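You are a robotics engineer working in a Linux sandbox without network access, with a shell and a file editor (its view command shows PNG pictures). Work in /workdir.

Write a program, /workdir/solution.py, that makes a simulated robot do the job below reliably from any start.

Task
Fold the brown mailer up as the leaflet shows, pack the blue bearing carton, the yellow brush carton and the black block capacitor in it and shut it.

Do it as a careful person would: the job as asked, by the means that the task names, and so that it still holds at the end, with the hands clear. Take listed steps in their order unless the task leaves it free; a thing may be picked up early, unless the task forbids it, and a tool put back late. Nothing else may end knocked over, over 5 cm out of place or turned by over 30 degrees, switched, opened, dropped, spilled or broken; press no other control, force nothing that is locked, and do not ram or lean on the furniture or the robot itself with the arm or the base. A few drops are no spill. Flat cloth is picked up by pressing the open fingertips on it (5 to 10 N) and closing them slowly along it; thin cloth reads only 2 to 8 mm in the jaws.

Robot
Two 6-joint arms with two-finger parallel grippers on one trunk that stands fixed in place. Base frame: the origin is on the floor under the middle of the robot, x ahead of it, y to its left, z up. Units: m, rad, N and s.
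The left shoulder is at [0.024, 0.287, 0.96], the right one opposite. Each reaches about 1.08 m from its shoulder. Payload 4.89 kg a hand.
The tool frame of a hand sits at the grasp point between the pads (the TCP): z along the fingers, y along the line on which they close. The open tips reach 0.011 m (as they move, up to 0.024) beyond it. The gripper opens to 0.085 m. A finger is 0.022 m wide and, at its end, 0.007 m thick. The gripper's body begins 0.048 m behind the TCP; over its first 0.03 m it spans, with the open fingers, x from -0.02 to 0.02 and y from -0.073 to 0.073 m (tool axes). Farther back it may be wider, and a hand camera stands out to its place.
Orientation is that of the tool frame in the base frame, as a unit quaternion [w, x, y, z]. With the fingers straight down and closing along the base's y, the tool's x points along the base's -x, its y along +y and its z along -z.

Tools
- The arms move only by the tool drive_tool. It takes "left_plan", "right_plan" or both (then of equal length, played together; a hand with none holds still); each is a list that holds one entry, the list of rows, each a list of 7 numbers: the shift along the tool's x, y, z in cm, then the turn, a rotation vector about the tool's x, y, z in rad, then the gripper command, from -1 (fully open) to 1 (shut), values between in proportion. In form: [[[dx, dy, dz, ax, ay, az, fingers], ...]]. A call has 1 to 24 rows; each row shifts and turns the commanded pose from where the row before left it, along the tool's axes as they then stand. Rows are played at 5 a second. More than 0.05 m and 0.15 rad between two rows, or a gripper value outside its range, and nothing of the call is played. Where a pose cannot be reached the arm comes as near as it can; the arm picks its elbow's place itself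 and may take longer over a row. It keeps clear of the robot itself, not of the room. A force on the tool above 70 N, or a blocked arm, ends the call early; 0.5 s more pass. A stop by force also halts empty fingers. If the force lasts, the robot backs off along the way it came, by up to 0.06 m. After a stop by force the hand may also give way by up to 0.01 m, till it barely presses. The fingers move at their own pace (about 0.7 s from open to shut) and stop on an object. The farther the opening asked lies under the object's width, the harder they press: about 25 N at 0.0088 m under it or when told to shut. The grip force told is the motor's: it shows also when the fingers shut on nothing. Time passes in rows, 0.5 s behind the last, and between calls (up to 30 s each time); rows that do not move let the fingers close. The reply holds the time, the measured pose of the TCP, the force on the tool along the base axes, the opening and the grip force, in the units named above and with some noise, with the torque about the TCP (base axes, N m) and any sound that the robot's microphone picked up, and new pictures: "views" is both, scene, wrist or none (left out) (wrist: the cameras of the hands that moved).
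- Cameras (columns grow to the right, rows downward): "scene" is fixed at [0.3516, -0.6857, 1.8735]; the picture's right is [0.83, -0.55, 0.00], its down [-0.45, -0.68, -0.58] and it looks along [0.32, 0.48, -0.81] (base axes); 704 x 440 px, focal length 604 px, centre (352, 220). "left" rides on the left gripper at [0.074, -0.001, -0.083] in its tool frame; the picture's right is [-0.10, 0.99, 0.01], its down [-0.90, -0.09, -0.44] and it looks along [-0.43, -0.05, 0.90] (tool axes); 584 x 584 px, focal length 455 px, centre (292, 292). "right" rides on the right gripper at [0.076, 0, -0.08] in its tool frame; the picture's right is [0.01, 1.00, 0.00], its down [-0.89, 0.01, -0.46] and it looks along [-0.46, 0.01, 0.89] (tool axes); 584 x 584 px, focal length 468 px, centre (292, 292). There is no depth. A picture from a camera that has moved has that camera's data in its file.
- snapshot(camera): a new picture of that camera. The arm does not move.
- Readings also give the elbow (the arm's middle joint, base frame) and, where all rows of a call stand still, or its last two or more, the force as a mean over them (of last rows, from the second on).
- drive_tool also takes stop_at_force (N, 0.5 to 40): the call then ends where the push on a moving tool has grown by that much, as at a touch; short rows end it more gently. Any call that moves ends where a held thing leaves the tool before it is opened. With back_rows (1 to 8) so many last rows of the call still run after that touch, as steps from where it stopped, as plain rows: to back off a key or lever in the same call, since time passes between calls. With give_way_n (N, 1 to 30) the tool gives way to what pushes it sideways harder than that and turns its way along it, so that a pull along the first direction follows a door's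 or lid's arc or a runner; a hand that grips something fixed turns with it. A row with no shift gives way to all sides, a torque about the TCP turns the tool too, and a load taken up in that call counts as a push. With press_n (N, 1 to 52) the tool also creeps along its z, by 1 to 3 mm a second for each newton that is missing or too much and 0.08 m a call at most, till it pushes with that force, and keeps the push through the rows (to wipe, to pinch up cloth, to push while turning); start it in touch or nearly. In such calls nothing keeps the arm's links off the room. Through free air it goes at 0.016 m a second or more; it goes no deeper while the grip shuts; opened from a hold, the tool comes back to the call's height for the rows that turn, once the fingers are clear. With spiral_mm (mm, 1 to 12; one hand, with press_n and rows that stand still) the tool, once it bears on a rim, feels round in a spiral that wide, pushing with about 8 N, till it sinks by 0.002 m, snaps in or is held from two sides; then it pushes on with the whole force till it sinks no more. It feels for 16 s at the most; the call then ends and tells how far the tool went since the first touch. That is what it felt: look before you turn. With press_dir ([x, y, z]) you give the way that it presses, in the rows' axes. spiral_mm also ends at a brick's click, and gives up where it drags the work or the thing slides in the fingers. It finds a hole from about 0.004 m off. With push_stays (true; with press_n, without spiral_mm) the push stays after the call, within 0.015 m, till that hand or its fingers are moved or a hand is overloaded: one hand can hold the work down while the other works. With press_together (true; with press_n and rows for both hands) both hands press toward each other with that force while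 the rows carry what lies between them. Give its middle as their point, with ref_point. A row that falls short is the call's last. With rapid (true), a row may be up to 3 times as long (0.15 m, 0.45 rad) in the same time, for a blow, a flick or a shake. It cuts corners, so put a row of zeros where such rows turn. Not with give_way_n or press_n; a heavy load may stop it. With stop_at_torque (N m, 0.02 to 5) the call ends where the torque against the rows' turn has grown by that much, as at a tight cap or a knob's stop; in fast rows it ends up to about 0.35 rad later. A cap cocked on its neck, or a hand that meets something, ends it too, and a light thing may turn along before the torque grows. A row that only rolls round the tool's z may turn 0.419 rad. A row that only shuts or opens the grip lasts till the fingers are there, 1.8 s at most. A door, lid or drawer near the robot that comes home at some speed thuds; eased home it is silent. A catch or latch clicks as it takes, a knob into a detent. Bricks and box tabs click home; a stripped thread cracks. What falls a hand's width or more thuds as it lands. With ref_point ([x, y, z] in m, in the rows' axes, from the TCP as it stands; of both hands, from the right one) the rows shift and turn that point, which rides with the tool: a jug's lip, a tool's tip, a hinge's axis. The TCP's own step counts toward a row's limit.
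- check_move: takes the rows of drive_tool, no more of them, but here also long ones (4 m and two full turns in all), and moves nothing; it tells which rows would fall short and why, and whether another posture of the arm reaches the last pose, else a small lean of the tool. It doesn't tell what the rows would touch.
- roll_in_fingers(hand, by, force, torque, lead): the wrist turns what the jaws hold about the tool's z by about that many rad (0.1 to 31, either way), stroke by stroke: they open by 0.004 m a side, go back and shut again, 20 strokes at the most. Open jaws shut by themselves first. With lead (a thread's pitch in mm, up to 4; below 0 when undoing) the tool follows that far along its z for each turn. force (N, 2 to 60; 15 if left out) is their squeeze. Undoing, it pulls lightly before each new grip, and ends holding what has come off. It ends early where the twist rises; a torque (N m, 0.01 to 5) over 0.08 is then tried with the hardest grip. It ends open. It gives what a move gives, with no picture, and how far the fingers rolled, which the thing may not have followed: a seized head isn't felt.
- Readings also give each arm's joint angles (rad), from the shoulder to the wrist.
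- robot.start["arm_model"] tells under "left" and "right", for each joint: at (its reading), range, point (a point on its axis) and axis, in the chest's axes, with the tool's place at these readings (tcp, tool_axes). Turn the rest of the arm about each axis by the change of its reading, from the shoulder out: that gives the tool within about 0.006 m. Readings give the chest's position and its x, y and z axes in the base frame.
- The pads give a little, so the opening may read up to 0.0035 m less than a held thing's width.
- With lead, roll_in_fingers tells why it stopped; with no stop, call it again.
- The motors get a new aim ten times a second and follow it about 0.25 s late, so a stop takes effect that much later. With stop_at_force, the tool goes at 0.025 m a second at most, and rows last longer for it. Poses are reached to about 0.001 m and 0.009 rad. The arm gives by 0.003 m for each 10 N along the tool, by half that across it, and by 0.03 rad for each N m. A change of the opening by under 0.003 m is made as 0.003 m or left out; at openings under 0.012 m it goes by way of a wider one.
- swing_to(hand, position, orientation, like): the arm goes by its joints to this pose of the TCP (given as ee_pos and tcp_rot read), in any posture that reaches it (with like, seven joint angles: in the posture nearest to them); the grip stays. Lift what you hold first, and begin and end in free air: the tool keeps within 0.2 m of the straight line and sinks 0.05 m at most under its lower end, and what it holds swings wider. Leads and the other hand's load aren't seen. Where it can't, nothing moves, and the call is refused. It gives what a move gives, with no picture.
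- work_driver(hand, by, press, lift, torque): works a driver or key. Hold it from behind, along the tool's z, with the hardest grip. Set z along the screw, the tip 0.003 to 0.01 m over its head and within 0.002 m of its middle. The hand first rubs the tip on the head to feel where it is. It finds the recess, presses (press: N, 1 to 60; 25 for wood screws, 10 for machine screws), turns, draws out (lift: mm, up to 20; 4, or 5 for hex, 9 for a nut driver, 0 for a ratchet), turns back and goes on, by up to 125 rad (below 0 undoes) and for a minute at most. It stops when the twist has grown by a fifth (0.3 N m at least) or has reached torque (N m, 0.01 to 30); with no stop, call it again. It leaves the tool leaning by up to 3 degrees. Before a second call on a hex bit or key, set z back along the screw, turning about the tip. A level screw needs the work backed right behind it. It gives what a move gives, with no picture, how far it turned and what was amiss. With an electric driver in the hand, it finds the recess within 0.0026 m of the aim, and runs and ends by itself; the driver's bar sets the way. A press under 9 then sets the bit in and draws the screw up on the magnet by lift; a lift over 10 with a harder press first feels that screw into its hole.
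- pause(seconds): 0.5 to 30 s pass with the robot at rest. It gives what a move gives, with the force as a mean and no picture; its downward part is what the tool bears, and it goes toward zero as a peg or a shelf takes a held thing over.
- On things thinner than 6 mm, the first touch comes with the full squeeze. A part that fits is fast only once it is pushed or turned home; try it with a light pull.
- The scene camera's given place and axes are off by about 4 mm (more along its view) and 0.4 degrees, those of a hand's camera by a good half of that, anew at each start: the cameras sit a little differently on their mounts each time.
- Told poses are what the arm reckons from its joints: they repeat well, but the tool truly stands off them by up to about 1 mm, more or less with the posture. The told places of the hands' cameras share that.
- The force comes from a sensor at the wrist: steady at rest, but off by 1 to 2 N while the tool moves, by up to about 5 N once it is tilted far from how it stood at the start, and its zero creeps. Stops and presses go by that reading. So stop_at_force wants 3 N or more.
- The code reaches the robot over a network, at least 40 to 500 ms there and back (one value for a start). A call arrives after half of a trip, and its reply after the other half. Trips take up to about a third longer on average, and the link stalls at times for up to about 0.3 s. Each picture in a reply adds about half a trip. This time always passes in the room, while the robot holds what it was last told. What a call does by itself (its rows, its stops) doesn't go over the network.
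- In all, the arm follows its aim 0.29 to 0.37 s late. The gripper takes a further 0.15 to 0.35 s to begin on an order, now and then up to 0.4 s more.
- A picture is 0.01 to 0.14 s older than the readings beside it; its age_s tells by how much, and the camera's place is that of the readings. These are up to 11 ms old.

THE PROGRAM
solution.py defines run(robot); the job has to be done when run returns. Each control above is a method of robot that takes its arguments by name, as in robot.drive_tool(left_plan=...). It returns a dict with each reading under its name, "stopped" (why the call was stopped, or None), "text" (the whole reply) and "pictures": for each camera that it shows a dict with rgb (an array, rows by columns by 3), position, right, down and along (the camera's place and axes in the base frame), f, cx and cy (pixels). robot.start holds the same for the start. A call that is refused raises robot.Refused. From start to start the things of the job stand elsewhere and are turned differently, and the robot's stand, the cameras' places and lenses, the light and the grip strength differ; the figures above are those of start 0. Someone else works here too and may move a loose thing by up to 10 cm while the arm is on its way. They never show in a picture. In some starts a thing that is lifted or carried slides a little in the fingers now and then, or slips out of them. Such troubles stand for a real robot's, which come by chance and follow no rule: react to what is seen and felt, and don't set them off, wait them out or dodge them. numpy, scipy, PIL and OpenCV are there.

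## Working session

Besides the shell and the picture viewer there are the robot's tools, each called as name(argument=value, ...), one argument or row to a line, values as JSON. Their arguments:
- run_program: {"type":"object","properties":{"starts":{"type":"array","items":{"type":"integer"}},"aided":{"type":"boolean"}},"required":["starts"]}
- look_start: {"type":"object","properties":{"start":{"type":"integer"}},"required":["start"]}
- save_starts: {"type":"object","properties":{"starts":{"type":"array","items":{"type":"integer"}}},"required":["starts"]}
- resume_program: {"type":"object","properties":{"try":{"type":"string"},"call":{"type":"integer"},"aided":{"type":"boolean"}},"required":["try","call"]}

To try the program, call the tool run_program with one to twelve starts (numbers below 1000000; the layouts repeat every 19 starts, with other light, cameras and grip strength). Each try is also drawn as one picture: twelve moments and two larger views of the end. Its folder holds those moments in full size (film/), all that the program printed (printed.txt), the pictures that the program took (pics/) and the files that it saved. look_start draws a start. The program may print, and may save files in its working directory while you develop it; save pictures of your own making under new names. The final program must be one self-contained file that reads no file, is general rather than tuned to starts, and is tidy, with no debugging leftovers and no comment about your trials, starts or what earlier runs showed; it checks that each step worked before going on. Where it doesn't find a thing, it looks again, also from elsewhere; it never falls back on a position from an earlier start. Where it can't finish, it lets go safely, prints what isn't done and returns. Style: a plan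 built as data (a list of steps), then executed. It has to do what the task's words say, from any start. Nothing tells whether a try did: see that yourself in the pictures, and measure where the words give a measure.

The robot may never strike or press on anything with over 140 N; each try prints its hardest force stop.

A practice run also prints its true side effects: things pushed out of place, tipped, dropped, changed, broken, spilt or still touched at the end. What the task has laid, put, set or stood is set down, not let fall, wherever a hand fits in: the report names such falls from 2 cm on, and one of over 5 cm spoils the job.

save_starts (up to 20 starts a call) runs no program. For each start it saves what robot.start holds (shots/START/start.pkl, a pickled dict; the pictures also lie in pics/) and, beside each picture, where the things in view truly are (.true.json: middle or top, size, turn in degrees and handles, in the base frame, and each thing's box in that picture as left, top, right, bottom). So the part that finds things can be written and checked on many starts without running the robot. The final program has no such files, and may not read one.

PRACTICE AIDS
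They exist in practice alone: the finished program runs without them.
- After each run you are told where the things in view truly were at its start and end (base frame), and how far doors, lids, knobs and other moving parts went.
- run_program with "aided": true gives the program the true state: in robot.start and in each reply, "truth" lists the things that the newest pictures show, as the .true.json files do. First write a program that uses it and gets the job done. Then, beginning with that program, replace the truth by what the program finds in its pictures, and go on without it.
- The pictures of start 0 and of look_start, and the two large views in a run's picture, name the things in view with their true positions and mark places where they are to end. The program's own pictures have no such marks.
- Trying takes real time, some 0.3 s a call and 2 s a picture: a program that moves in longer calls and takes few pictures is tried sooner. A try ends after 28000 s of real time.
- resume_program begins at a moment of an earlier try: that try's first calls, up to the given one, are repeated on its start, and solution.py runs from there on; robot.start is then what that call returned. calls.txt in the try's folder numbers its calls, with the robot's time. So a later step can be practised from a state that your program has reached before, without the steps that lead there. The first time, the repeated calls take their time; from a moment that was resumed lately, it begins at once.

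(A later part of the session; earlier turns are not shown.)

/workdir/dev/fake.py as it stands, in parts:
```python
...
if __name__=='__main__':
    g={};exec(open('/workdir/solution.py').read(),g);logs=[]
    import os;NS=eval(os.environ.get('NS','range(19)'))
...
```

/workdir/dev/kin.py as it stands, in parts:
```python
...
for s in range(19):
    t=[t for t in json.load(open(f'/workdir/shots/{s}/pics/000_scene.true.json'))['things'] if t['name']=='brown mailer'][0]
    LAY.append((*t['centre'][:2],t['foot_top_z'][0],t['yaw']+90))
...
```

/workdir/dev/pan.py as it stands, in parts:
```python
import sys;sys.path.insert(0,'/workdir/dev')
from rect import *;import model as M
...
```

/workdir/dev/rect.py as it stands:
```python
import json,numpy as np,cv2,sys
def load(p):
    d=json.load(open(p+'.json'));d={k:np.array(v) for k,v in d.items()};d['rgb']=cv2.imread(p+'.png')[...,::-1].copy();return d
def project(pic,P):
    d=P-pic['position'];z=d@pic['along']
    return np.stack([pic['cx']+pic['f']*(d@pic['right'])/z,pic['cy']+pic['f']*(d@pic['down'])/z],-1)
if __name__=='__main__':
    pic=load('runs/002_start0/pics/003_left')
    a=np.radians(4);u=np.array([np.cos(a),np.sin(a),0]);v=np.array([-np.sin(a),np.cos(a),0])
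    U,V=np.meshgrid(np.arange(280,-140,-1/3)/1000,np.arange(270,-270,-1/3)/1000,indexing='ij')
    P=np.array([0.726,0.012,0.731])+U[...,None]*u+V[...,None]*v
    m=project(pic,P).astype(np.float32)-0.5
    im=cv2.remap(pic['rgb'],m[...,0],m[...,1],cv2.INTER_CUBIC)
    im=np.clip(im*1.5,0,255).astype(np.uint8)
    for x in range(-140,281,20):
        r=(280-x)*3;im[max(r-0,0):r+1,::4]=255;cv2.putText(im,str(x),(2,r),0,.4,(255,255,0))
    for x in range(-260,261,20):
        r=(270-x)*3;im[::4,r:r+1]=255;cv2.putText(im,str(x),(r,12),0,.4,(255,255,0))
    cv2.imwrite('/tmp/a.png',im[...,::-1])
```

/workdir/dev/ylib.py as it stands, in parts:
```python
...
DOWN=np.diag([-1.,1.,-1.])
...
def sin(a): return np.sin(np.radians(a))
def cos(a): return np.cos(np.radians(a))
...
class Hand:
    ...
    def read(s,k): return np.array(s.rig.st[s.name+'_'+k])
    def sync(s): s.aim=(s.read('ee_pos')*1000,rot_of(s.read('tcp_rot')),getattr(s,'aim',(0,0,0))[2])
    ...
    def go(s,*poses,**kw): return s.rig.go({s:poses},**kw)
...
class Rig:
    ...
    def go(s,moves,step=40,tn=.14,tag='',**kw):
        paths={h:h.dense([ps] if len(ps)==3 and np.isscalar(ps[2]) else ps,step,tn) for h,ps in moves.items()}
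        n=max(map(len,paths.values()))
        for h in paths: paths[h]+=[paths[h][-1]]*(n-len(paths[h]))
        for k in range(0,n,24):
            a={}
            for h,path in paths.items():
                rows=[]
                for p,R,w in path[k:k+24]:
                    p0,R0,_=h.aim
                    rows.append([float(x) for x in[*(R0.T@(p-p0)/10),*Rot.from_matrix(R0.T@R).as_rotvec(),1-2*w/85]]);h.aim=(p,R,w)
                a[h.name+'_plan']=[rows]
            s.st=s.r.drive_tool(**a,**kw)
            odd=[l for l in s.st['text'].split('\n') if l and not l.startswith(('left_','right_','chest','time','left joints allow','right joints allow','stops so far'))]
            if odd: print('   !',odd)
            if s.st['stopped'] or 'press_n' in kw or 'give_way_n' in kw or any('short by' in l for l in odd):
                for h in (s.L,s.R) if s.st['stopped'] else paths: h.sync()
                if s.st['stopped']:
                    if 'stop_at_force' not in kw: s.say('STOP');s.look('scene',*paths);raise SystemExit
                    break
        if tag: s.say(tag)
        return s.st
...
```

resume_program(
  try="032_start0",
  call=231,
  aided=true,
)

```text
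start 0: the program ran to its end; ended at 576 s after 14 calls; force stops 0; side effects: mailer lid is still touched; mailer flap is still touched; mailer left side is still touched; mailer left roll is still touched; picture: runs/035_start0/film.png
truly, at the start (base frame, m): brown mailer middle [0.726, 0.012, 0.729], turned -86.0 degrees; blue bearing carton middle [0.72, -0.328, 0.745], turned 178.0 degrees; brown mailer inside top [0.73, 0.012, 0.731], turned -86.0 degrees; yellow brush carton middle [0.824, -0.337, 0.745], turned -48.0 degrees; black block capacitor middle [0.916, -0.324, 0.746], turned -79.0 degrees; brown mailer left front ear middle [0.643, 0.119, 0.729], turned to -0.0 degrees (shut 90.0, open 0.0); brown mailer left outer wall middle [0.717, 0.146, 0.729], turned to -0.0 degrees (shut 90.0, open 0.0); brown mailer left wall top middle [0.714, 0.184, 0.729], turned to -0.0 degrees (shut 90.0, open 0.0); brown mailer front wall middle [0.649, 0.007, 0.729], turned to -0.0 degrees (shut 90.0, open 0.0); brown mailer left inner wall middle [0.711, 0.222, 0.729], turned to -0.0 degrees (shut 90.0, open 0.0); brown mailer left back ear middle [0.793, 0.13, 0.729], turned to 0.0 degrees (shut 90.0, open 0.0); brown mailer back wall middle [0.803, 0.017, 0.729], turned to -0.0 degrees (shut 90.0, open 0.0); brown mailer right front ear middle [0.658, -0.106, 0.729], turned to -0.0 degrees (shut 90.0, open 0.0); brown mailer left lid wing middle [0.868, 0.134, 0.729], turned to 0.0 degrees (shut 90.0, open 0.0); order board middle [0.816, -0.325, 0.733], turned -95.0 degrees; brown mailer right inner wall middle [0.74, -0.198, 0.729], turned to -0.0 degrees (shut 90.0, open 0.0)
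truly, at the end (base frame, m): brown mailer middle [0.735, 0.02, 0.729], turned -79.0 degrees; blue bearing carton middle [0.72, -0.328, 0.745], turned 178.0 degrees; brown mailer inside top [0.739, 0.021, 0.731], turned -79.0 degrees; yellow brush carton middle [0.824, -0.337, 0.745], turned -48.0 degrees; black block capacitor middle [0.916, -0.324, 0.746], turned -79.0 degrees; brown mailer tuck flap middle [0.733, 0.02, 0.856], turned to 119.3 degrees (shut 90.0, open 0.0); brown mailer left wall top middle [0.717, 0.113, 0.8], turned to 94.3 degrees (shut 90.0, open 0.0); brown mailer left lid wing middle [0.726, 0.106, 0.831], turned to 91.4 degrees (shut 90.0, open 0.0); brown mailer lid middle [0.765, 0.026, 0.839], turned to 12.3 degrees (shut 90.0, open 0.0); brown mailer left outer wall middle [0.717, 0.117, 0.765], turned to 89.7 degrees (shut 90.0, open 0.0); brown mailer left inner wall middle [0.718, 0.11, 0.765], turned to 85.1 degrees (shut 90.0, open 0.0); brown mailer left front ear middle [0.694, 0.109, 0.763], turned to 89.3 degrees (shut 90.0, open 0.0); brown mailer right lid wing middle [0.758, -0.064, 0.831], turned to 91.1 degrees (shut 90.0, open 0.0); brown mailer right wall top middle [0.752, -0.074, 0.8], turned to 93.6 degrees (shut 90.0, open 0.0); brown mailer back wall middle [0.775, 0.027, 0.765], turned to 91.1 degrees (shut 90.0, open 0.0); brown mailer front wall middle [0.694, 0.012, 0.765], turned to 90.0 degrees (shut 90.0, open 0.0)
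truly, parts that move: brown mailer left front ear turns from 90 (shut) to 0 (open) degrees: -0 at the start, -0 to 89.3 on the way, 89.3 at the end; brown mailer left outer wall turns from 90 (shut) to 0 (open) degrees: -0 at the start, -0 to 89.7 on the way, 89.7 at the end; brown mailer left wall top turns from 90 (shut) to 0 (open) degrees: -0 at the start, -0 to 94.3 on the way, 94.3 at the end; brown mailer front wall turns from 90 (shut) to 0 (open) degrees: -0 at the start, -0 to 90 on the way, 90 at the end; brown mailer left inner wall turns from 90 (shut) to 0 (open) degrees: -0 at the start, -0 to 85.1 on the way, 85.1 at the end; brown mailer left back ear turns from 90 (shut) to 0 (open) degrees: 0 at the start, 0 to 0 on the way, 0 at the end; brown mailer back wall turns from 90 (shut) to 0 (open) degrees: -0 at the start, -0 to 91.1 on the way, 91.1 at the end; brown mailer right front ear turns from 90 (shut) to 0 (open) degrees: -0 at the start, -0 to 89.3 on the way, 89.3 at the end
hold t 552.9 L[ 0.6 101.9 71.2] F[-2.6 0. 24.4] w56.9 R[ 10.7 -10.6 217.3] F[-0.5 0.3 -0.2] w0.0
up t 561.9 L[ 0.8 101.9 71.2] F[-2.4 -0.3 24.5] w56.9 R[ 10.3 -10. 199.7] F[-1.  0.3 -0.5] w0.0
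     box [ 1.  -0.2  2.5] 11.0 0 FW=90 BW=90 TUCK=61 LW=91 RW=91
ready t 567.1 L[ 0.9 101.9 71.2] F[-2.4 -0.2 24.1] w56.9 R[ 24.9 -10.1 184.2] F[-0.7 -0.1 -0.2] w51.8
t1 t 570.3 L[ 0.9 101.9 71.2] F[-2. -0.3 24.4] w56.9 R[ 14.7 -9.9 138.8] F[-1.1 -0.4 2.2] w45.7
     box [ 1.  -0.2  1.5] 11.0 0 FW=90 BW=90 LID=6 TUCK=103 LW=91 RW=91
   ! ['stopped in row 6 (right hand): the held thing left the tool; the commanded pose is now the measured one']
STOP t 573.8 L[ 1.2 102.  71.4] F[-0.7 2.  5.6] w54.0 R[ 10. -10. 123.] F[0.5 0.5 1.3] w38.2
     box [ 1.  -0.2  1.5] 11.0 0 FW=90 BW=91 LID=12 TUCK=119 LW=91 RW=91
```

```bash
cd /workdir; python3 - <<'E'
old=open('dev/ylib.py').read()
s=old.replace("""        for k in range(0,n,24):
            a={}
""","""        k=-24
        while k+24<n:
            a={};k+=24
""").replace("""            if s.st['stopped'] or 'press_n'""","""            if s.st['stopped'] and 'left the tool' in s.st['text']:
                import re;row=k+int(re.search(r'in row (\\d+)',s.st['text']).group(1))-1
                keep={h:paths[h][row] if h in paths else h.aim for h in(s.L,s.R)}
                for h in keep: h.sync();h.aim=(*h.aim[:2],keep[h][2])
                s.go(keep,step=4);k=row+1-24;continue
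            if s.st['stopped'] or 'press_n'""")
open('dev/ylib.py','w').write(s)
t=open('solution.py').read();open('solution.py','w').write(t.replace(old,s))
E
```

```text
(no output)
```

resume_program(
  try="032_start0",
  call=231,
  aided=true,
)

```text
start 0: the program ran to its end; ended at 771 s after 53 calls; force stops 0; side effects: none; picture: runs/036_start0/film.png
truly, at the start (base frame, m): brown mailer middle [0.726, 0.012, 0.729], turned -86.0 degrees; blue bearing carton middle [0.72, -0.328, 0.745], turned 178.0 degrees; brown mailer inside top [0.73, 0.012, 0.731], turned -86.0 degrees; yellow brush carton middle [0.824, -0.337, 0.745], turned -48.0 degrees; black block capacitor middle [0.916, -0.324, 0.746], turned -79.0 degrees; brown mailer left front ear middle [0.643, 0.119, 0.729], turned to -0.0 degrees (shut 90.0, open 0.0); brown mailer left outer wall middle [0.717, 0.146, 0.729], turned to -0.0 degrees (shut 90.0, open 0.0); brown mailer left wall top middle [0.714, 0.184, 0.729], turned to -0.0 degrees (shut 90.0, open 0.0); brown mailer front wall middle [0.649, 0.007, 0.729], turned to -0.0 degrees (shut 90.0, open 0.0); brown mailer left inner wall middle [0.711, 0.222, 0.729], turned to -0.0 degrees (shut 90.0, open 0.0); brown mailer left back ear middle [0.793, 0.13, 0.729], turned to 0.0 degrees (shut 90.0, open 0.0); brown mailer back wall middle [0.803, 0.017, 0.729], turned to -0.0 degrees (shut 90.0, open 0.0); brown mailer right front ear middle [0.658, -0.106, 0.729], turned to -0.0 degrees (shut 90.0, open 0.0); brown mailer left lid wing middle [0.868, 0.134, 0.729], turned to 0.0 degrees (shut 90.0, open 0.0); order board middle [0.816, -0.325, 0.733], turned -95.0 degrees; brown mailer right inner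 wall middle [0.74, -0.198, 0.729], turned to -0.0 degrees (shut 90.0, open 0.0)
truly, at the end (base frame, m): brown mailer middle [0.737, 0.019, 0.729], turned -80.0 degrees; blue bearing carton middle [0.72, -0.328, 0.745], turned 178.0 degrees; yellow brush carton middle [0.824, -0.337, 0.745], turned -48.0 degrees; black block capacitor middle [0.916, -0.324, 0.746], turned -79.0 degrees; brown mailer lid middle [0.737, 0.019, 0.799], turned to 91.2 degrees (shut 90.0, open 0.0); brown mailer tuck flap middle [0.698, 0.012, 0.765], turned to 88.5 degrees (shut 90.0, open 0.0); brown mailer front wall middle [0.695, 0.011, 0.765], turned to 89.3 degrees (shut 90.0, open 0.0); brown mailer back wall middle [0.777, 0.026, 0.765], turned to 91.1 degrees (shut 90.0, open 0.0); brown mailer left wall top middle [0.719, 0.113, 0.8], turned to 94.1 degrees (shut 90.0, open 0.0); brown mailer right wall top middle [0.754, -0.075, 0.8], turned to 93.6 degrees (shut 90.0, open 0.0); brown mailer left lid wing middle [0.724, 0.105, 0.774], turned to 91.4 degrees (shut 90.0, open 0.0); brown mailer right lid wing middle [0.756, -0.066, 0.774], turned to 91.0 degrees (shut 90.0, open 0.0); brown mailer left inner wall middle [0.72, 0.109, 0.765], turned to 85.4 degrees (shut 90.0, open 0.0); brown mailer left front ear middle [0.696, 0.108, 0.763], turned to 89.3 degrees (shut 90.0, open 0.0); brown mailer right inner wall middle [0.753, -0.071, 0.765], turned to 85.8 degrees (shut 90.0, open 0.0); brown mailer right front ear middle [0.73, -0.079, 0.763], turned to 89.3 degrees (shut 90.0, open 0.0)
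truly, parts that move: brown mailer left front ear turns from 90 (shut) to 0 (open) degrees: -0 at the start, -0 to 89.3 on the way, 89.3 at the end; brown mailer left outer wall turns from 90 (shut) to 0 (open) degrees: -0 at the start, -0 to 89.8 on the way, 89.6 at the end; brown mailer left wall top turns from 90 (shut) to 0 (open) degrees: -0 at the start, -0 to 94.3 on the way, 94.1 at the end; brown mailer front wall turns from 90 (shut) to 0 (open) degrees: -0 at the start, -0 to 90 on the way, 89.3 at the end; brown mailer left inner wall turns from 90 (shut) to 0 (open) degrees: -0 at the start, -0 to 85.4 on the way, 85.4 at the end; brown mailer left back ear turns from 90 (shut) to 0 (open) degrees: 0 at the start, 0 to 89.3 on the way, 89.3 at the end; brown mailer back wall turns from 90 (shut) to 0 (open) degrees: -0 at the start, -0 to 91.1 on the way, 91.1 at the end; brown mailer right front ear turns from 90 (shut) to 0 (open) degrees: -0 at the start, -0 to 89.3 on the way, 89.3 at the end
hold t 552.9 L[ 0.8 101.6 71.1] F[-3.1 -0.1 25.6] w56.9 R[ 10.7 -10.6 217.3] F[-0.3 0.1 0. ] w0.0
up t 561.9 L[ 0.9 101.7 71.1] F[-3.1 -0.1 25.5] w56.9 R[ 10.2 -10.1 199.5] F[-1.1 0.2 -0.9] w0.0
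     box [ 1.  -0.2  1.5] 11.0 0 FW=90 BW=90 TUCK=61 LW=91 RW=91
ready t 567.1 L[ 1. 101.6 71.1] F[-2.5 -0. 25.5] w56.9 R[ 25. -10.1 184.3] F[-0.9 -0.  0.1] w51.8
t1 t 570.3 L[ 1. 101.6 71.1] F[-2.4 -0.3 25.3] w56.9 R[ 14.  -9.8 139.1] F[-0.8 0.2 2.4] w45.7
     box [ 1.  -0.2  1.5] 11.0 0 FW=90 BW=90 LID=6 TUCK=102 LW=91 RW=91
   ! ['stopped in row 7 (right hand): the held thing left the tool; the commanded pose is now the measured one']
t2 t 577.5 L[ 1.3 101.3 71. ] F[-4.5 -0. 27.3] w57.6 R[ 5.6 -10.3 115.6] F[ 0.2 -0.1 5.7] w38.9
     box [ 0.8 -1.2  1.5] 11.0 0 FW=90 BW=91 LID=19 TUCK=122 LW=91 RW=91
t3 t 581.0 L[ 1.3 101.4 71. ] F[-4.1 0.3 27.5] w57.6 R[ -6.4 -10.2 99.9] F[-2.3 -0.6 4.9] w39.2
     box [ 0.8 -1.2  1.5] 11.0 0 FW=90 BW=91 LID=39 TUCK=124 LW=91 RW=91
t4 t 583.9 L[ 1.4 101.4 71. ] F[-4.1 0.4 27.4] w57.6 R[-10.5 -9.9 88.7] F[-2. -0.8 4.1] w38.9
     box [ 0.8 -1.2  1.5] 11.0 0 FW=90 BW=91 LID=52 TUCK=124 LW=91 RW=91
t5 t 588.0 L[ 1.7 101.5 70.9] F[-2.8 -0.7 26.7] w57.2 R[-23.7 -9.7 74.1] F[-1.3 2.5 3.9] w40.0
     box [ 0.8 -1.2  1.5] 11.0 0 FW=89 BW=91 LID=92 TUCK=88 LW=91 RW=91
t6 t 590.6 L[ 1.6 101.5 70.9] F[-2.2 -0.6 26.8] w57.2 R[-19.7 -9.8 72. ] F[ 4.2 0.9 12.5] w42.1
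     box [ 0.8 -1.2  1.5] 11.0 0 FW=89 BW=91 LID=92 TUCK=88 LW=91 RW=91
     box [ 1.  -0.2  2.5] 11.0 0 FW=89 BW=91 LID=91 TUCK=89 LW=91 RW=91
     box [ 1.8 -1.4  1.5] 10.0 0 FW=89 BW=91 LID=91 TUCK=89 LW=91 RW=91
press t 645.7 L[ 0.3 182.2 144.2] F[0. 0.2 2. ] w60.8 R[-21.3  0.2 72.1] F[-2.5 -0.4 10.9] w0.0
     box [ 1.8 -1.4  1.5] 10.0 0 FW=89 BW=91 LID=91 TUCK=88 LW=91 RW=91
     box [ 1.8 -1.4  1.5] 10.0 0 FW=89 BW=91 LID=91 TUCK=88 LW=91 RW=91
press t 688.7 L[ 0.3 182.2 144.2] F[ 0.1 -0.  2.4] w60.8 R[-21.2 -0.3 72.2] F[-3.4 -1.3 12.8] w0.0
     box [ 2.8 -1.6  1.5] 10.0 0 FW=89 BW=91 LID=91 TUCK=88 LW=91 RW=91
     box [ 2.8 -1.6  1.5] 10.0 0 FW=89 BW=91 LID=91 TUCK=88 LW=91 RW=91
press t 732.1 L[ 0.1 182.3 144.4] F[0. 0.2 1.9] w60.8 R[-22.1 -0.1 71.9] F[-5.6 -3. 21.7] w0.0
     box [ 2.8 -1.6  1.5] 10.0 0 FW=89 BW=91 LID=91 TUCK=88 LW=91 RW=91
     box [ 2.8 -1.6  1.5] 10.0 0 FW=89 BW=91 LID=91 TUCK=88 LW=91 RW=91
```

```bash
cd /workdir; cp solution.py dev/run036.py
cat > dev/top.py <<'E'
import sys;sys.path.insert(0,'/workdir/dev')
from rect import *;from kin import LAY
ims=[]
for s in eval(sys.argv[1]):
    pic=load(f'/workdir/shots/{s}/pics/000_scene');k=3.5
    X,Y=np.meshgrid(np.arange(1300,400,-k),np.arange(750,-600,-k),indexing='ij')
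    m=project(pic,np.stack([X/1000,Y/1000,X*0+LAY[s][2]],-1)).astype(np.float32)-.5
    im=(255*(cv2.remap(pic['rgb'],m[...,0],m[...,1],cv2.INTER_LINEAR)[...,::-1]/255)**.65).astype(np.uint8)
    for x in range(500,1300,100): im[int((1300-x)/k),::5]=255
    for y in range(-400,750,200): im[::5,int((750-y)/k)]=255
    cv2.putText(im,str(s),(3,20),0,.7,(0,255,255),2);ims.append(im)
while len(ims)%4: ims.append(im*0)
cv2.imwrite('/tmp/a.png',np.vstack([np.hstack(ims[i:i+4]) for i in range(0,len(ims),4)]))
E
python3 dev/top.py "range(19)"; python3 - <<'E'
import json,pickle,numpy as np
for s in range(19):
    T={}
    for c in('scene','left','right'):
        for t in json.load(open(f'/workdir/shots/{s}/pics/000_{c}.true.json'))['things']: T[t['name']]=t
    st=pickle.load(open(f'/workdir/shots/{s}/start.pkl','rb'))
    f=lambda n:(f"{T[n]['centre'][0]*1000:.0f},{T[n]['centre'][1]*1000:.0f},{T[n].get('yaw',-90)+90:.0f}" if n in T else '-')
    print(s,'M',f('brown mailer'),'B',f('order board'),'Lf',f('mailer leaflet'),[(n,f(n)) for n in T if 'mailer' not in n and 'carton' not in n and 'board' not in n and 'capac' not in n],'L',(np.array(st['left_ee_pos'])*100).round().astype(int),'R',(np.array(st['right_ee_pos'])*100).round().astype(int))
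E
```

```text
0 M 726,12,4 B 816,-325,-5 Lf - [] L [ 61  13 102] R [ 54 -43  99]
1 M 733,88,-1 B 794,-237,7 Lf - [] L [ 53  19 101] R [ 61 -40 100]
2 M 754,79,-3 B 855,-201,19 Lf - [] L [ 71  29 100] R [ 60 -33  99]
3 M 705,180,17 B - Lf - [] L [ 51  23 104] R [ 36 -39 107]
4 M 735,82,15 B - Lf - [] L [71 21 97] R [ 61 -38  99]
5 M 761,-7,-5 B 765,-316,188 Lf - [] L [ 55  12 104] R [ 52 -40 104]
6 M 759,-16,-4 B 868,-378,-12 Lf - [] L [ 55   8 104] R [ 63 -46 100]
7 M 765,4,3 B 818,-305,188 Lf - [] L [ 60   9 102] R [ 62 -44  96]
8 M 782,-64,14 B 810,-375,-23 Lf - [] L [ 56   5 105] R [ 52 -38 102]
9 M 753,157,-5 B - Lf - [] L [54 28 98] R [ 33 -29  96]
10 M 769,75,-10 B 870,-227,2 Lf - [] L [62 16 97] R [ 70 -32  96]
11 M 737,-6,-12 B 880,-304,169 Lf - [] L [ 55  11 107] R [ 56 -30 101]
12 M 712,3,-18 B 815,-307,11 Lf - [] L [61 18 97] R [ 66 -37 104]
13 M 724,-108,-29 B 780,-419,2 Lf - [] L [64  7 96] R [ 52 -47  96]
14 M 767,12,-4 B 843,-295,1 Lf - [] L [ 60  17 107] R [ 65 -46 105]
15 M 731,-94,-23 B 809,-378,-2 Lf - [] L [ 56   5 104] R [ 59 -48  99]
16 M 767,62,-26 B - Lf - [] L [62 16 97] R [ 66 -34 100]
17 M 778,73,5 B 837,-259,13 Lf - [] L [58 19 98] R [ 57 -30 106]
18 M 703,-12,-2 B 762,-315,13 Lf - [] L [ 54  15 102] R [ 56 -48  98]
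```

View /tmp/a.png

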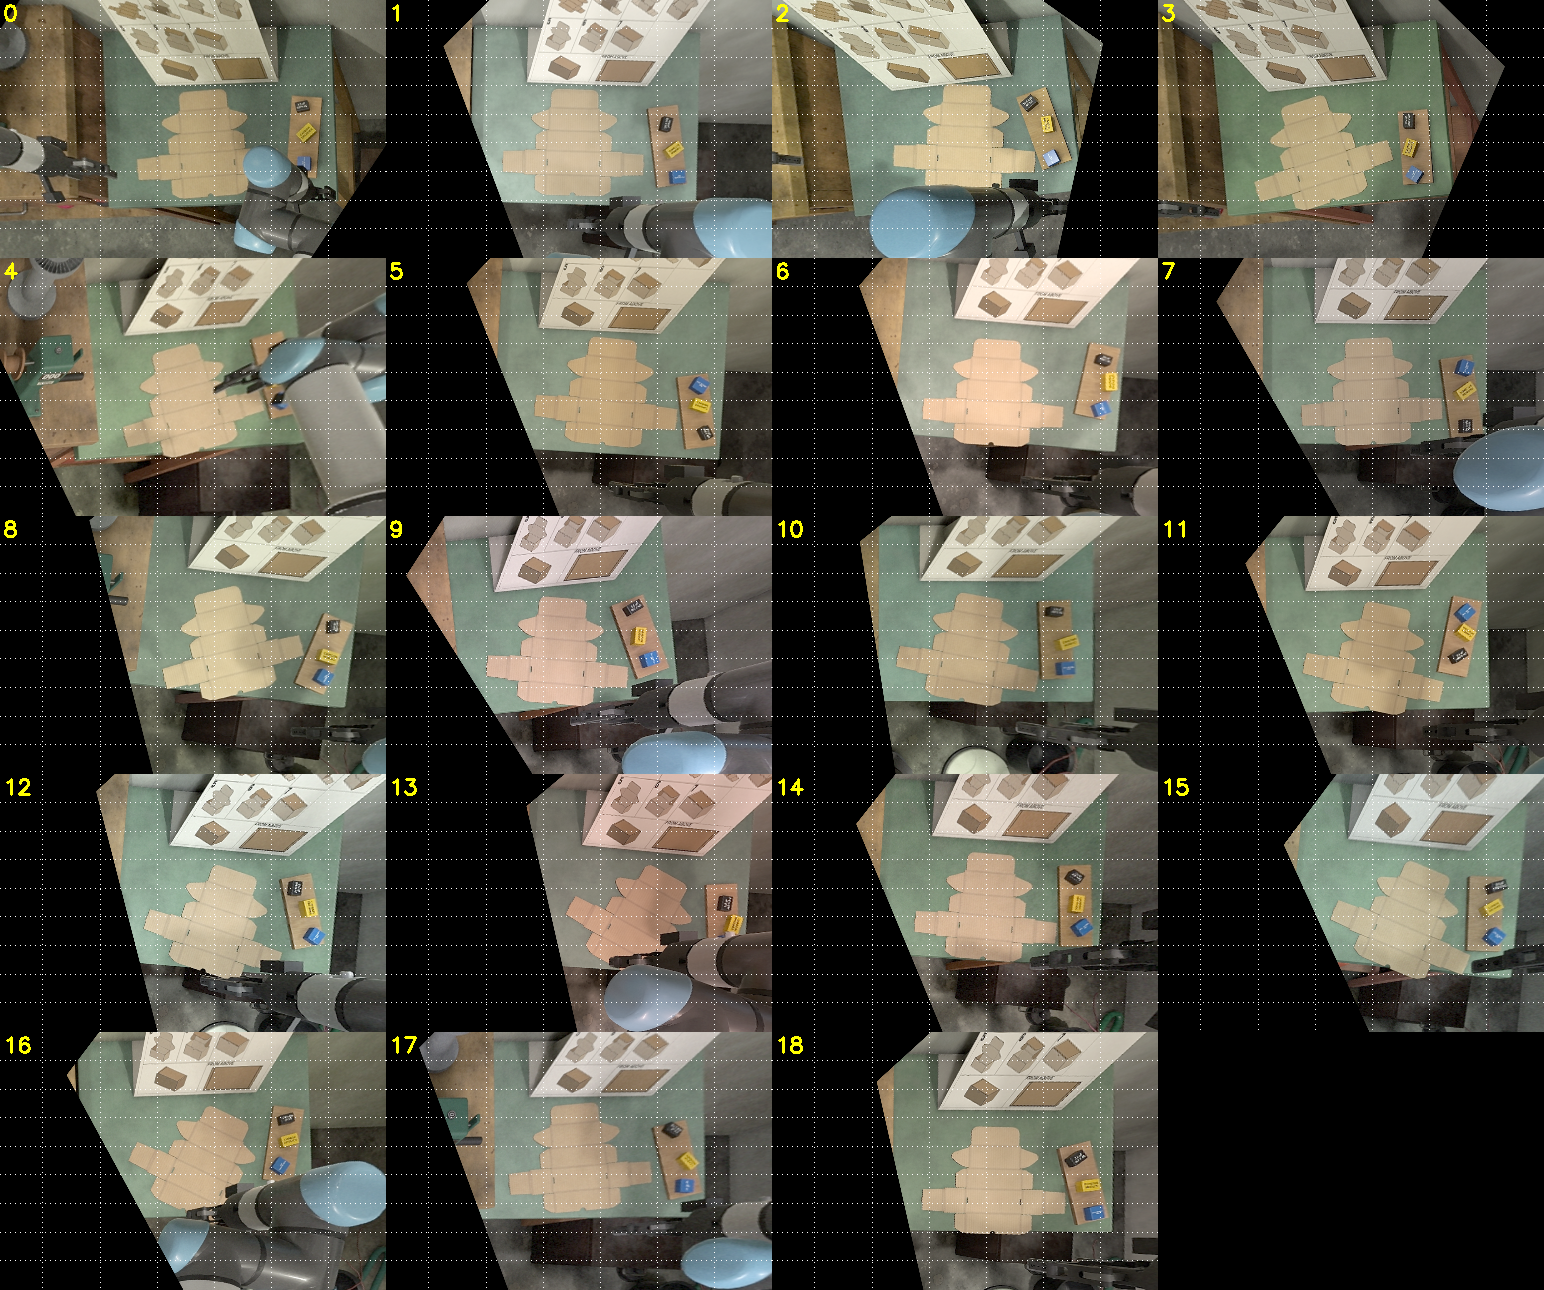

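```bash
cd /workdir
(cat dev/ylib.py; cat <<'E'
def run(robot):
    x=Rig(robot,(0,0,0,0));R=x.R
    S=np.array([60,-420,0.]);z=R.aim[0][2]
    print(R.read('joint angles')*100,R.read('elbow')*1000)
    def pose(az,r): return (S+r*np.array([cos(az),sin(az),0])+134*np.array([-sin(az),cos(az),0])+[0,0,z],DOWN,85)
    a0=np.degrees(R.read('joint angles')[0]);r0=300
    for az in (0,20,40,-15,-30):
        R.go(*[pose(a,r0) for a in np.linspace(a0,az,6)]);a0=az
        for r in range(r0+10,620,6):
            p=pose(az,r)
            try: R.go(p)
            except SystemExit: break
            if np.linalg.norm(R.read('ee_pos')*1000-p[0])>3: break
        print(az,r,R.read('ee_pos')*1000-p[0],R.read('elbow')*1000,np.degrees(R.read('joint angles')[:4]))
        R.go(pose(az,r0),step=10)
E
) > solution.py
```

```text
(no output)
```

run_program(
  starts=[9,3],
  aided=true,
)

```text
start 9: the program ran to its end; ended at 29 s after 29 calls; force stops 0; side effects: none; picture: runs/037_start9/film.png
truly, at the start (base frame, m): brown mailer middle [0.753, 0.157, 0.74], turned -95.0 degrees; blue bearing carton middle [0.787, -0.146, 0.755], turned -163.0 degrees; brown mailer inside top [0.757, 0.156, 0.741], turned -95.0 degrees; yellow brush carton middle [0.866, -0.109, 0.754], turned -5.0 degrees; black block capacitor middle [0.965, -0.091, 0.754], turned -59.0 degrees; brown mailer left front ear middle [0.687, 0.276, 0.74], turned to -0.0 degrees (shut 90.0, open 0.0); brown mailer front wall middle [0.676, 0.163, 0.74], turned to -0.0 degrees (shut 90.0, open 0.0); brown mailer left outer wall middle [0.764, 0.29, 0.74], turned to -0.0 degrees (shut 90.0, open 0.0); brown mailer left wall top middle [0.767, 0.329, 0.74], turned to -0.0 degrees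 (shut 90.0, open 0.0); brown mailer left inner wall middle [0.77, 0.367, 0.74], turned to -0.0 degrees (shut 90.0, open 0.0); brown mailer right front ear middle [0.668, 0.051, 0.74], turned to -0.0 degrees (shut 90.0, open 0.0); brown mailer left back ear middle [0.837, 0.263, 0.74], turned to 0.0 degrees (shut 90.0, open 0.0); brown mailer back wall middle [0.829, 0.15, 0.74], turned to -0.0 degrees (shut 90.0, open 0.0); brown mailer right outer wall middle [0.741, 0.023, 0.74], turned to -0.0 degrees (shut 90.0, open 0.0); brown mailer right wall top middle [0.738, -0.015, 0.74], turned to -0.0 degrees (shut 90.0, open 0.0); brown mailer right back ear middle [0.818, 0.038, 0.74], turned to 0.0 degrees (shut 90.0, open 0.0)
truly, at the end (base frame, m): brown mailer middle [0.753, 0.157, 0.74], turned -95.0 degrees; blue bearing carton middle [0.787, -0.146, 0.755], turned -163.0 degrees; brown mailer inside top [0.757, 0.156, 0.741], turned -95.0 degrees; yellow brush carton middle [0.866, -0.109, 0.754], turned -5.0 degrees; black block capacitor middle [0.965, -0.091, 0.754], turned -59.0 degrees; brown mailer left front ear middle [0.687, 0.276, 0.74], turned to -0.0 degrees (shut 90.0, open 0.0); brown mailer front wall middle [0.676, 0.163, 0.74], turned to -0.0 degrees (shut 90.0, open 0.0); brown mailer left outer wall middle [0.764, 0.29, 0.74], turned to -0.0 degrees (shut 90.0, open 0.0); brown mailer left wall top middle [0.767, 0.329, 0.74], turned to -0.0 degrees (shut 90.0, open 0.0); brown mailer left inner wall middle [0.77, 0.367, 0.74], turned to -0.0 degrees (shut 90.0, open 0.0); brown mailer right front ear middle [0.668, 0.051, 0.74], turned to -0.0 degrees (shut 90.0, open 0.0); brown mailer left back ear middle [0.837, 0.263, 0.74], turned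 to 0.0 degrees (shut 90.0, open 0.0); brown mailer back wall middle [0.829, 0.15, 0.74], turned to -0.0 degrees (shut 90.0, open 0.0); brown mailer right outer wall middle [0.741, 0.023, 0.74], turned to -0.0 degrees (shut 90.0, open 0.0); brown mailer right wall top middle [0.738, -0.015, 0.74], turned to -0.0 degrees (shut 90.0, open 0.0); brown mailer right back ear middle [0.818, 0.038, 0.74], turned to 0.0 degrees (shut 90.0, open 0.0)
truly, parts that move: brown mailer left front ear turns from 90 (shut) to 0 (open) degrees: -0 at the start, -0 to -0 on the way, -0 at the end; brown mailer front wall turns from 90 (shut) to 0 (open) degrees: -0 at the start, -0 to -0 on the way, -0 at the end; brown mailer left outer wall turns from 90 (shut) to 0 (open) degrees: -0 at the start, -0 to -0 on the way, -0 at the end; brown mailer left wall top turns from 90 (shut) to 0 (open) degrees: -0 at the start, -0 to -0 on the way, -0 at the end; brown mailer left inner wall turns from 90 (shut) to 0 (open) degrees: -0 at the start, -0 to -0 on the way, -0 at the end; brown mailer right front ear turns from 90 (shut) to 0 (open) degrees: -0 at the start, -0 to -0 on the way, -0 at the end; brown mailer left back ear turns from 90 (shut) to 0 (open) degrees: 0 at the start, 0 to 0 on the way, 0 at the end; brown mailer back wall turns from 90 (shut) to 0 (open) degrees: -0 at the start, -0 to -0 on the way, -0 at the end
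[  0.  -49.9   0.  240.  190.1 157.1   0. ] [-144.1 -413.  1333. ]
   ! ['the right forearm leant on something, up to 14 N']
   ! ['the right forearm leant on something, up to 59 N', 'hardest press of base, trunk or arm so far: 59 N']
0 376 [-2.6  1.   2.9] [ -19.2 -413.1 1378. ] [  0.  -10.7   0.  126.5]
   ! ['the right forearm leant on something, up to 58 N', 'hardest press of base, trunk or arm so far: 59 N']
   ! ['hardest press of base, trunk or arm so far: 59 N']
   ! ['hardest press of base, trunk or arm so far: 59 N']
   ! ['hardest press of base, trunk or arm so far: 59 N']
   ! ['hardest press of base, trunk or arm so far: 59 N']
   ! ['hardest press of base, trunk or arm so far: 59 N']
   ! ['hardest press of base, trunk or arm so far: 59 N']
   ! ['hardest press of base, trunk or arm so far: 59 N']
   ! ['hardest press of base, trunk or arm so far: 59 N']
   ! ['hardest press of base, trunk or arm so far: 59 N']
   ! ['the right forearm leant on something, up to 20 N', 'hardest press of base, trunk or arm so far: 59 N']
   ! ['the right forearm leant on something, up to 64 N', 'hardest press of base, trunk or arm so far: 64 N']
20 364 [-3.1  0.4  3.4] [ -30.1 -445.  1374.9] [ 20.  -12.6   0.  127.8]
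   ! ['the right forearm leant on something, up to 64 N', 'hardest press of base, trunk or arm so far: 64 N']
   ! ['the right forearm leant on something, up to 23 N', 'hardest press of base, trunk or arm so far: 64 N', 'stopped in row 6 (right hand): the arm was blocked (forearm on something outside); the commanded pose is now the measured one']
STOP t 29.1 L[536.8 276.7 972.9] F[-1.  0.7 -0.5] w85.1 R[ 218.2 -132.6 953.2] F[-0.3 0.1 -0.2] w85.1
     box [753. 157. 740.] -5.0 0

start 3: the program ran to its end; ended at 13 s after 12 calls; force stops 0; side effects: none; picture: runs/037_start3/film.png
truly, at the start (base frame, m): brown mailer middle [0.705, 0.18, 0.726], turned -73.0 degrees; blue bearing carton middle [0.687, -0.148, 0.741], turned 148.0 degrees; brown mailer inside top [0.709, 0.181, 0.727], turned -73.0 degrees; yellow brush carton middle [0.778, -0.133, 0.742], turned 162.0 degrees; black block capacitor middle [0.871, -0.127, 0.742], turned 0.0 degrees; brown mailer left front ear middle [0.6, 0.266, 0.726], turned to -0.0 degrees (shut 90.0, open 0.0); brown mailer front wall middle [0.632, 0.157, 0.726], turned to -0.0 degrees (shut 90.0, open 0.0); brown mailer left outer wall middle [0.665, 0.308, 0.726], turned to -0.0 degrees (shut 90.0, open 0.0); brown mailer left wall top middle [0.654, 0.345, 0.726], turned to -0.0 degrees (shut 90.0, open 0.0); brown mailer left inner wall middle [0.643, 0.381, 0.726], turned to -0.0 degrees (shut 90.0, open 0.0); brown mailer right front ear middle [0.667, 0.05, 0.726], turned to -0.0 degrees (shut 90.0, open 0.0); brown mailer left back ear middle [0.743, 0.31, 0.726], turned to 0.0 degrees (shut 90.0, open 0.0); brown mailer back wall middle [0.779, 0.203, 0.726], turned to -0.0 degrees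 (shut 90.0, open 0.0); brown mailer right outer wall middle [0.745, 0.052, 0.726], turned to -0.0 degrees (shut 90.0, open 0.0); brown mailer left lid wing middle [0.816, 0.332, 0.726], turned to 0.0 degrees (shut 90.0, open 0.0); brown mailer right wall top middle [0.756, 0.015, 0.726], turned to -0.0 degrees (shut 90.0, open 0.0)
truly, at the end (base frame, m): brown mailer middle [0.705, 0.18, 0.726], turned -73.0 degrees; blue bearing carton middle [0.687, -0.148, 0.741], turned 148.0 degrees; brown mailer inside top [0.709, 0.181, 0.727], turned -73.0 degrees; yellow brush carton middle [0.778, -0.133, 0.742], turned 162.0 degrees; black block capacitor middle [0.871, -0.127, 0.742], turned 0.0 degrees; brown mailer left front ear middle [0.6, 0.266, 0.726], turned to -0.0 degrees (shut 90.0, open 0.0); brown mailer front wall middle [0.632, 0.157, 0.726], turned to -0.0 degrees (shut 90.0, open 0.0); brown mailer left outer wall middle [0.665, 0.308, 0.726], turned to -0.0 degrees (shut 90.0, open 0.0); brown mailer left wall top middle [0.654, 0.345, 0.726], turned to -0.0 degrees (shut 90.0, open 0.0); brown mailer left inner wall middle [0.643, 0.381, 0.726], turned to -0.0 degrees (shut 90.0, open 0.0); brown mailer right front ear middle [0.667, 0.05, 0.726], turned to -0.0 degrees (shut 90.0, open 0.0); brown mailer left back ear middle [0.743, 0.31, 0.726], turned to 0.0 degrees (shut 90.0, open 0.0); brown mailer back wall middle [0.779, 0.203, 0.726], turned to -0.0 degrees (shut 90.0, open 0.0); brown mailer right outer wall middle [0.745, 0.052, 0.726], turned to -0.0 degrees (shut 90.0, open 0.0); brown mailer left lid wing middle [0.816, 0.332, 0.726], turned to 0.0 degrees (shut 90.0, open 0.0)
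truly, parts that move: brown mailer left front ear turns from 90 (shut) to 0 (open) degrees: -0 at the start, -0 to -0 on the way, -0 at the end; brown mailer front wall turns from 90 (shut) to 0 (open) degrees: -0 at the start, -0 to -0 on the way, -0 at the end; brown mailer left outer wall turns from 90 (shut) to 0 (open) degrees: -0 at the start, -0 to -0 on the way, -0 at the end; brown mailer left wall top turns from 90 (shut) to 0 (open) degrees: -0 at the start, -0 to -0 on the way, -0 at the end; brown mailer left inner wall turns from 90 (shut) to 0 (open) degrees: -0 at the start, -0 to -0 on the way, -0 at the end; brown mailer right front ear turns from 90 (shut) to 0 (open) degrees: -0 at the start, -0 to -0 on the way, -0 at the end; brown mailer left back ear turns from 90 (shut) to 0 (open) degrees: 0 at the start, 0 to 0 on the way, 0 at the end; brown mailer back wall turns from 90 (shut) to 0 (open) degrees: -0 at the start, -0 to -0 on the way, -0 at the end
[-36.5 -53.9   0.  214.9 160.9 157.1 -36.7] [-142.  -336.2 1325.1]
   ! ['the right forearm leant on something, up to 9 N']
   ! ['the right forearm leant on something, up to 64 N', 'hardest press of base, trunk or arm so far: 64 N']
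0 346 [-3.4  0.   3.1] [ -86.1 -412.9 1358.8] [ -0.1 -20.    0.  117. ]
   ! ['the right forearm leant on something, up to 64 N', 'hardest press of base, trunk or arm so far: 64 N']
   ! ['the right forearm leant on something, up to 43 N', 'hardest press of base, trunk or arm so far: 64 N', 'stopped in row 6 (right hand): the arm was blocked (forearm on something outside); the commanded pose is now the measured one']
STOP t 12.7 L[ 511.6 229.8 1026.8] F[0.1 0.1 0.1] w85.3 R[ 325.1 -226.1 1056.9] F[ 0.  0.1 -0.1] w85.3
     box [705. 180. 726.] 17.0 0
```

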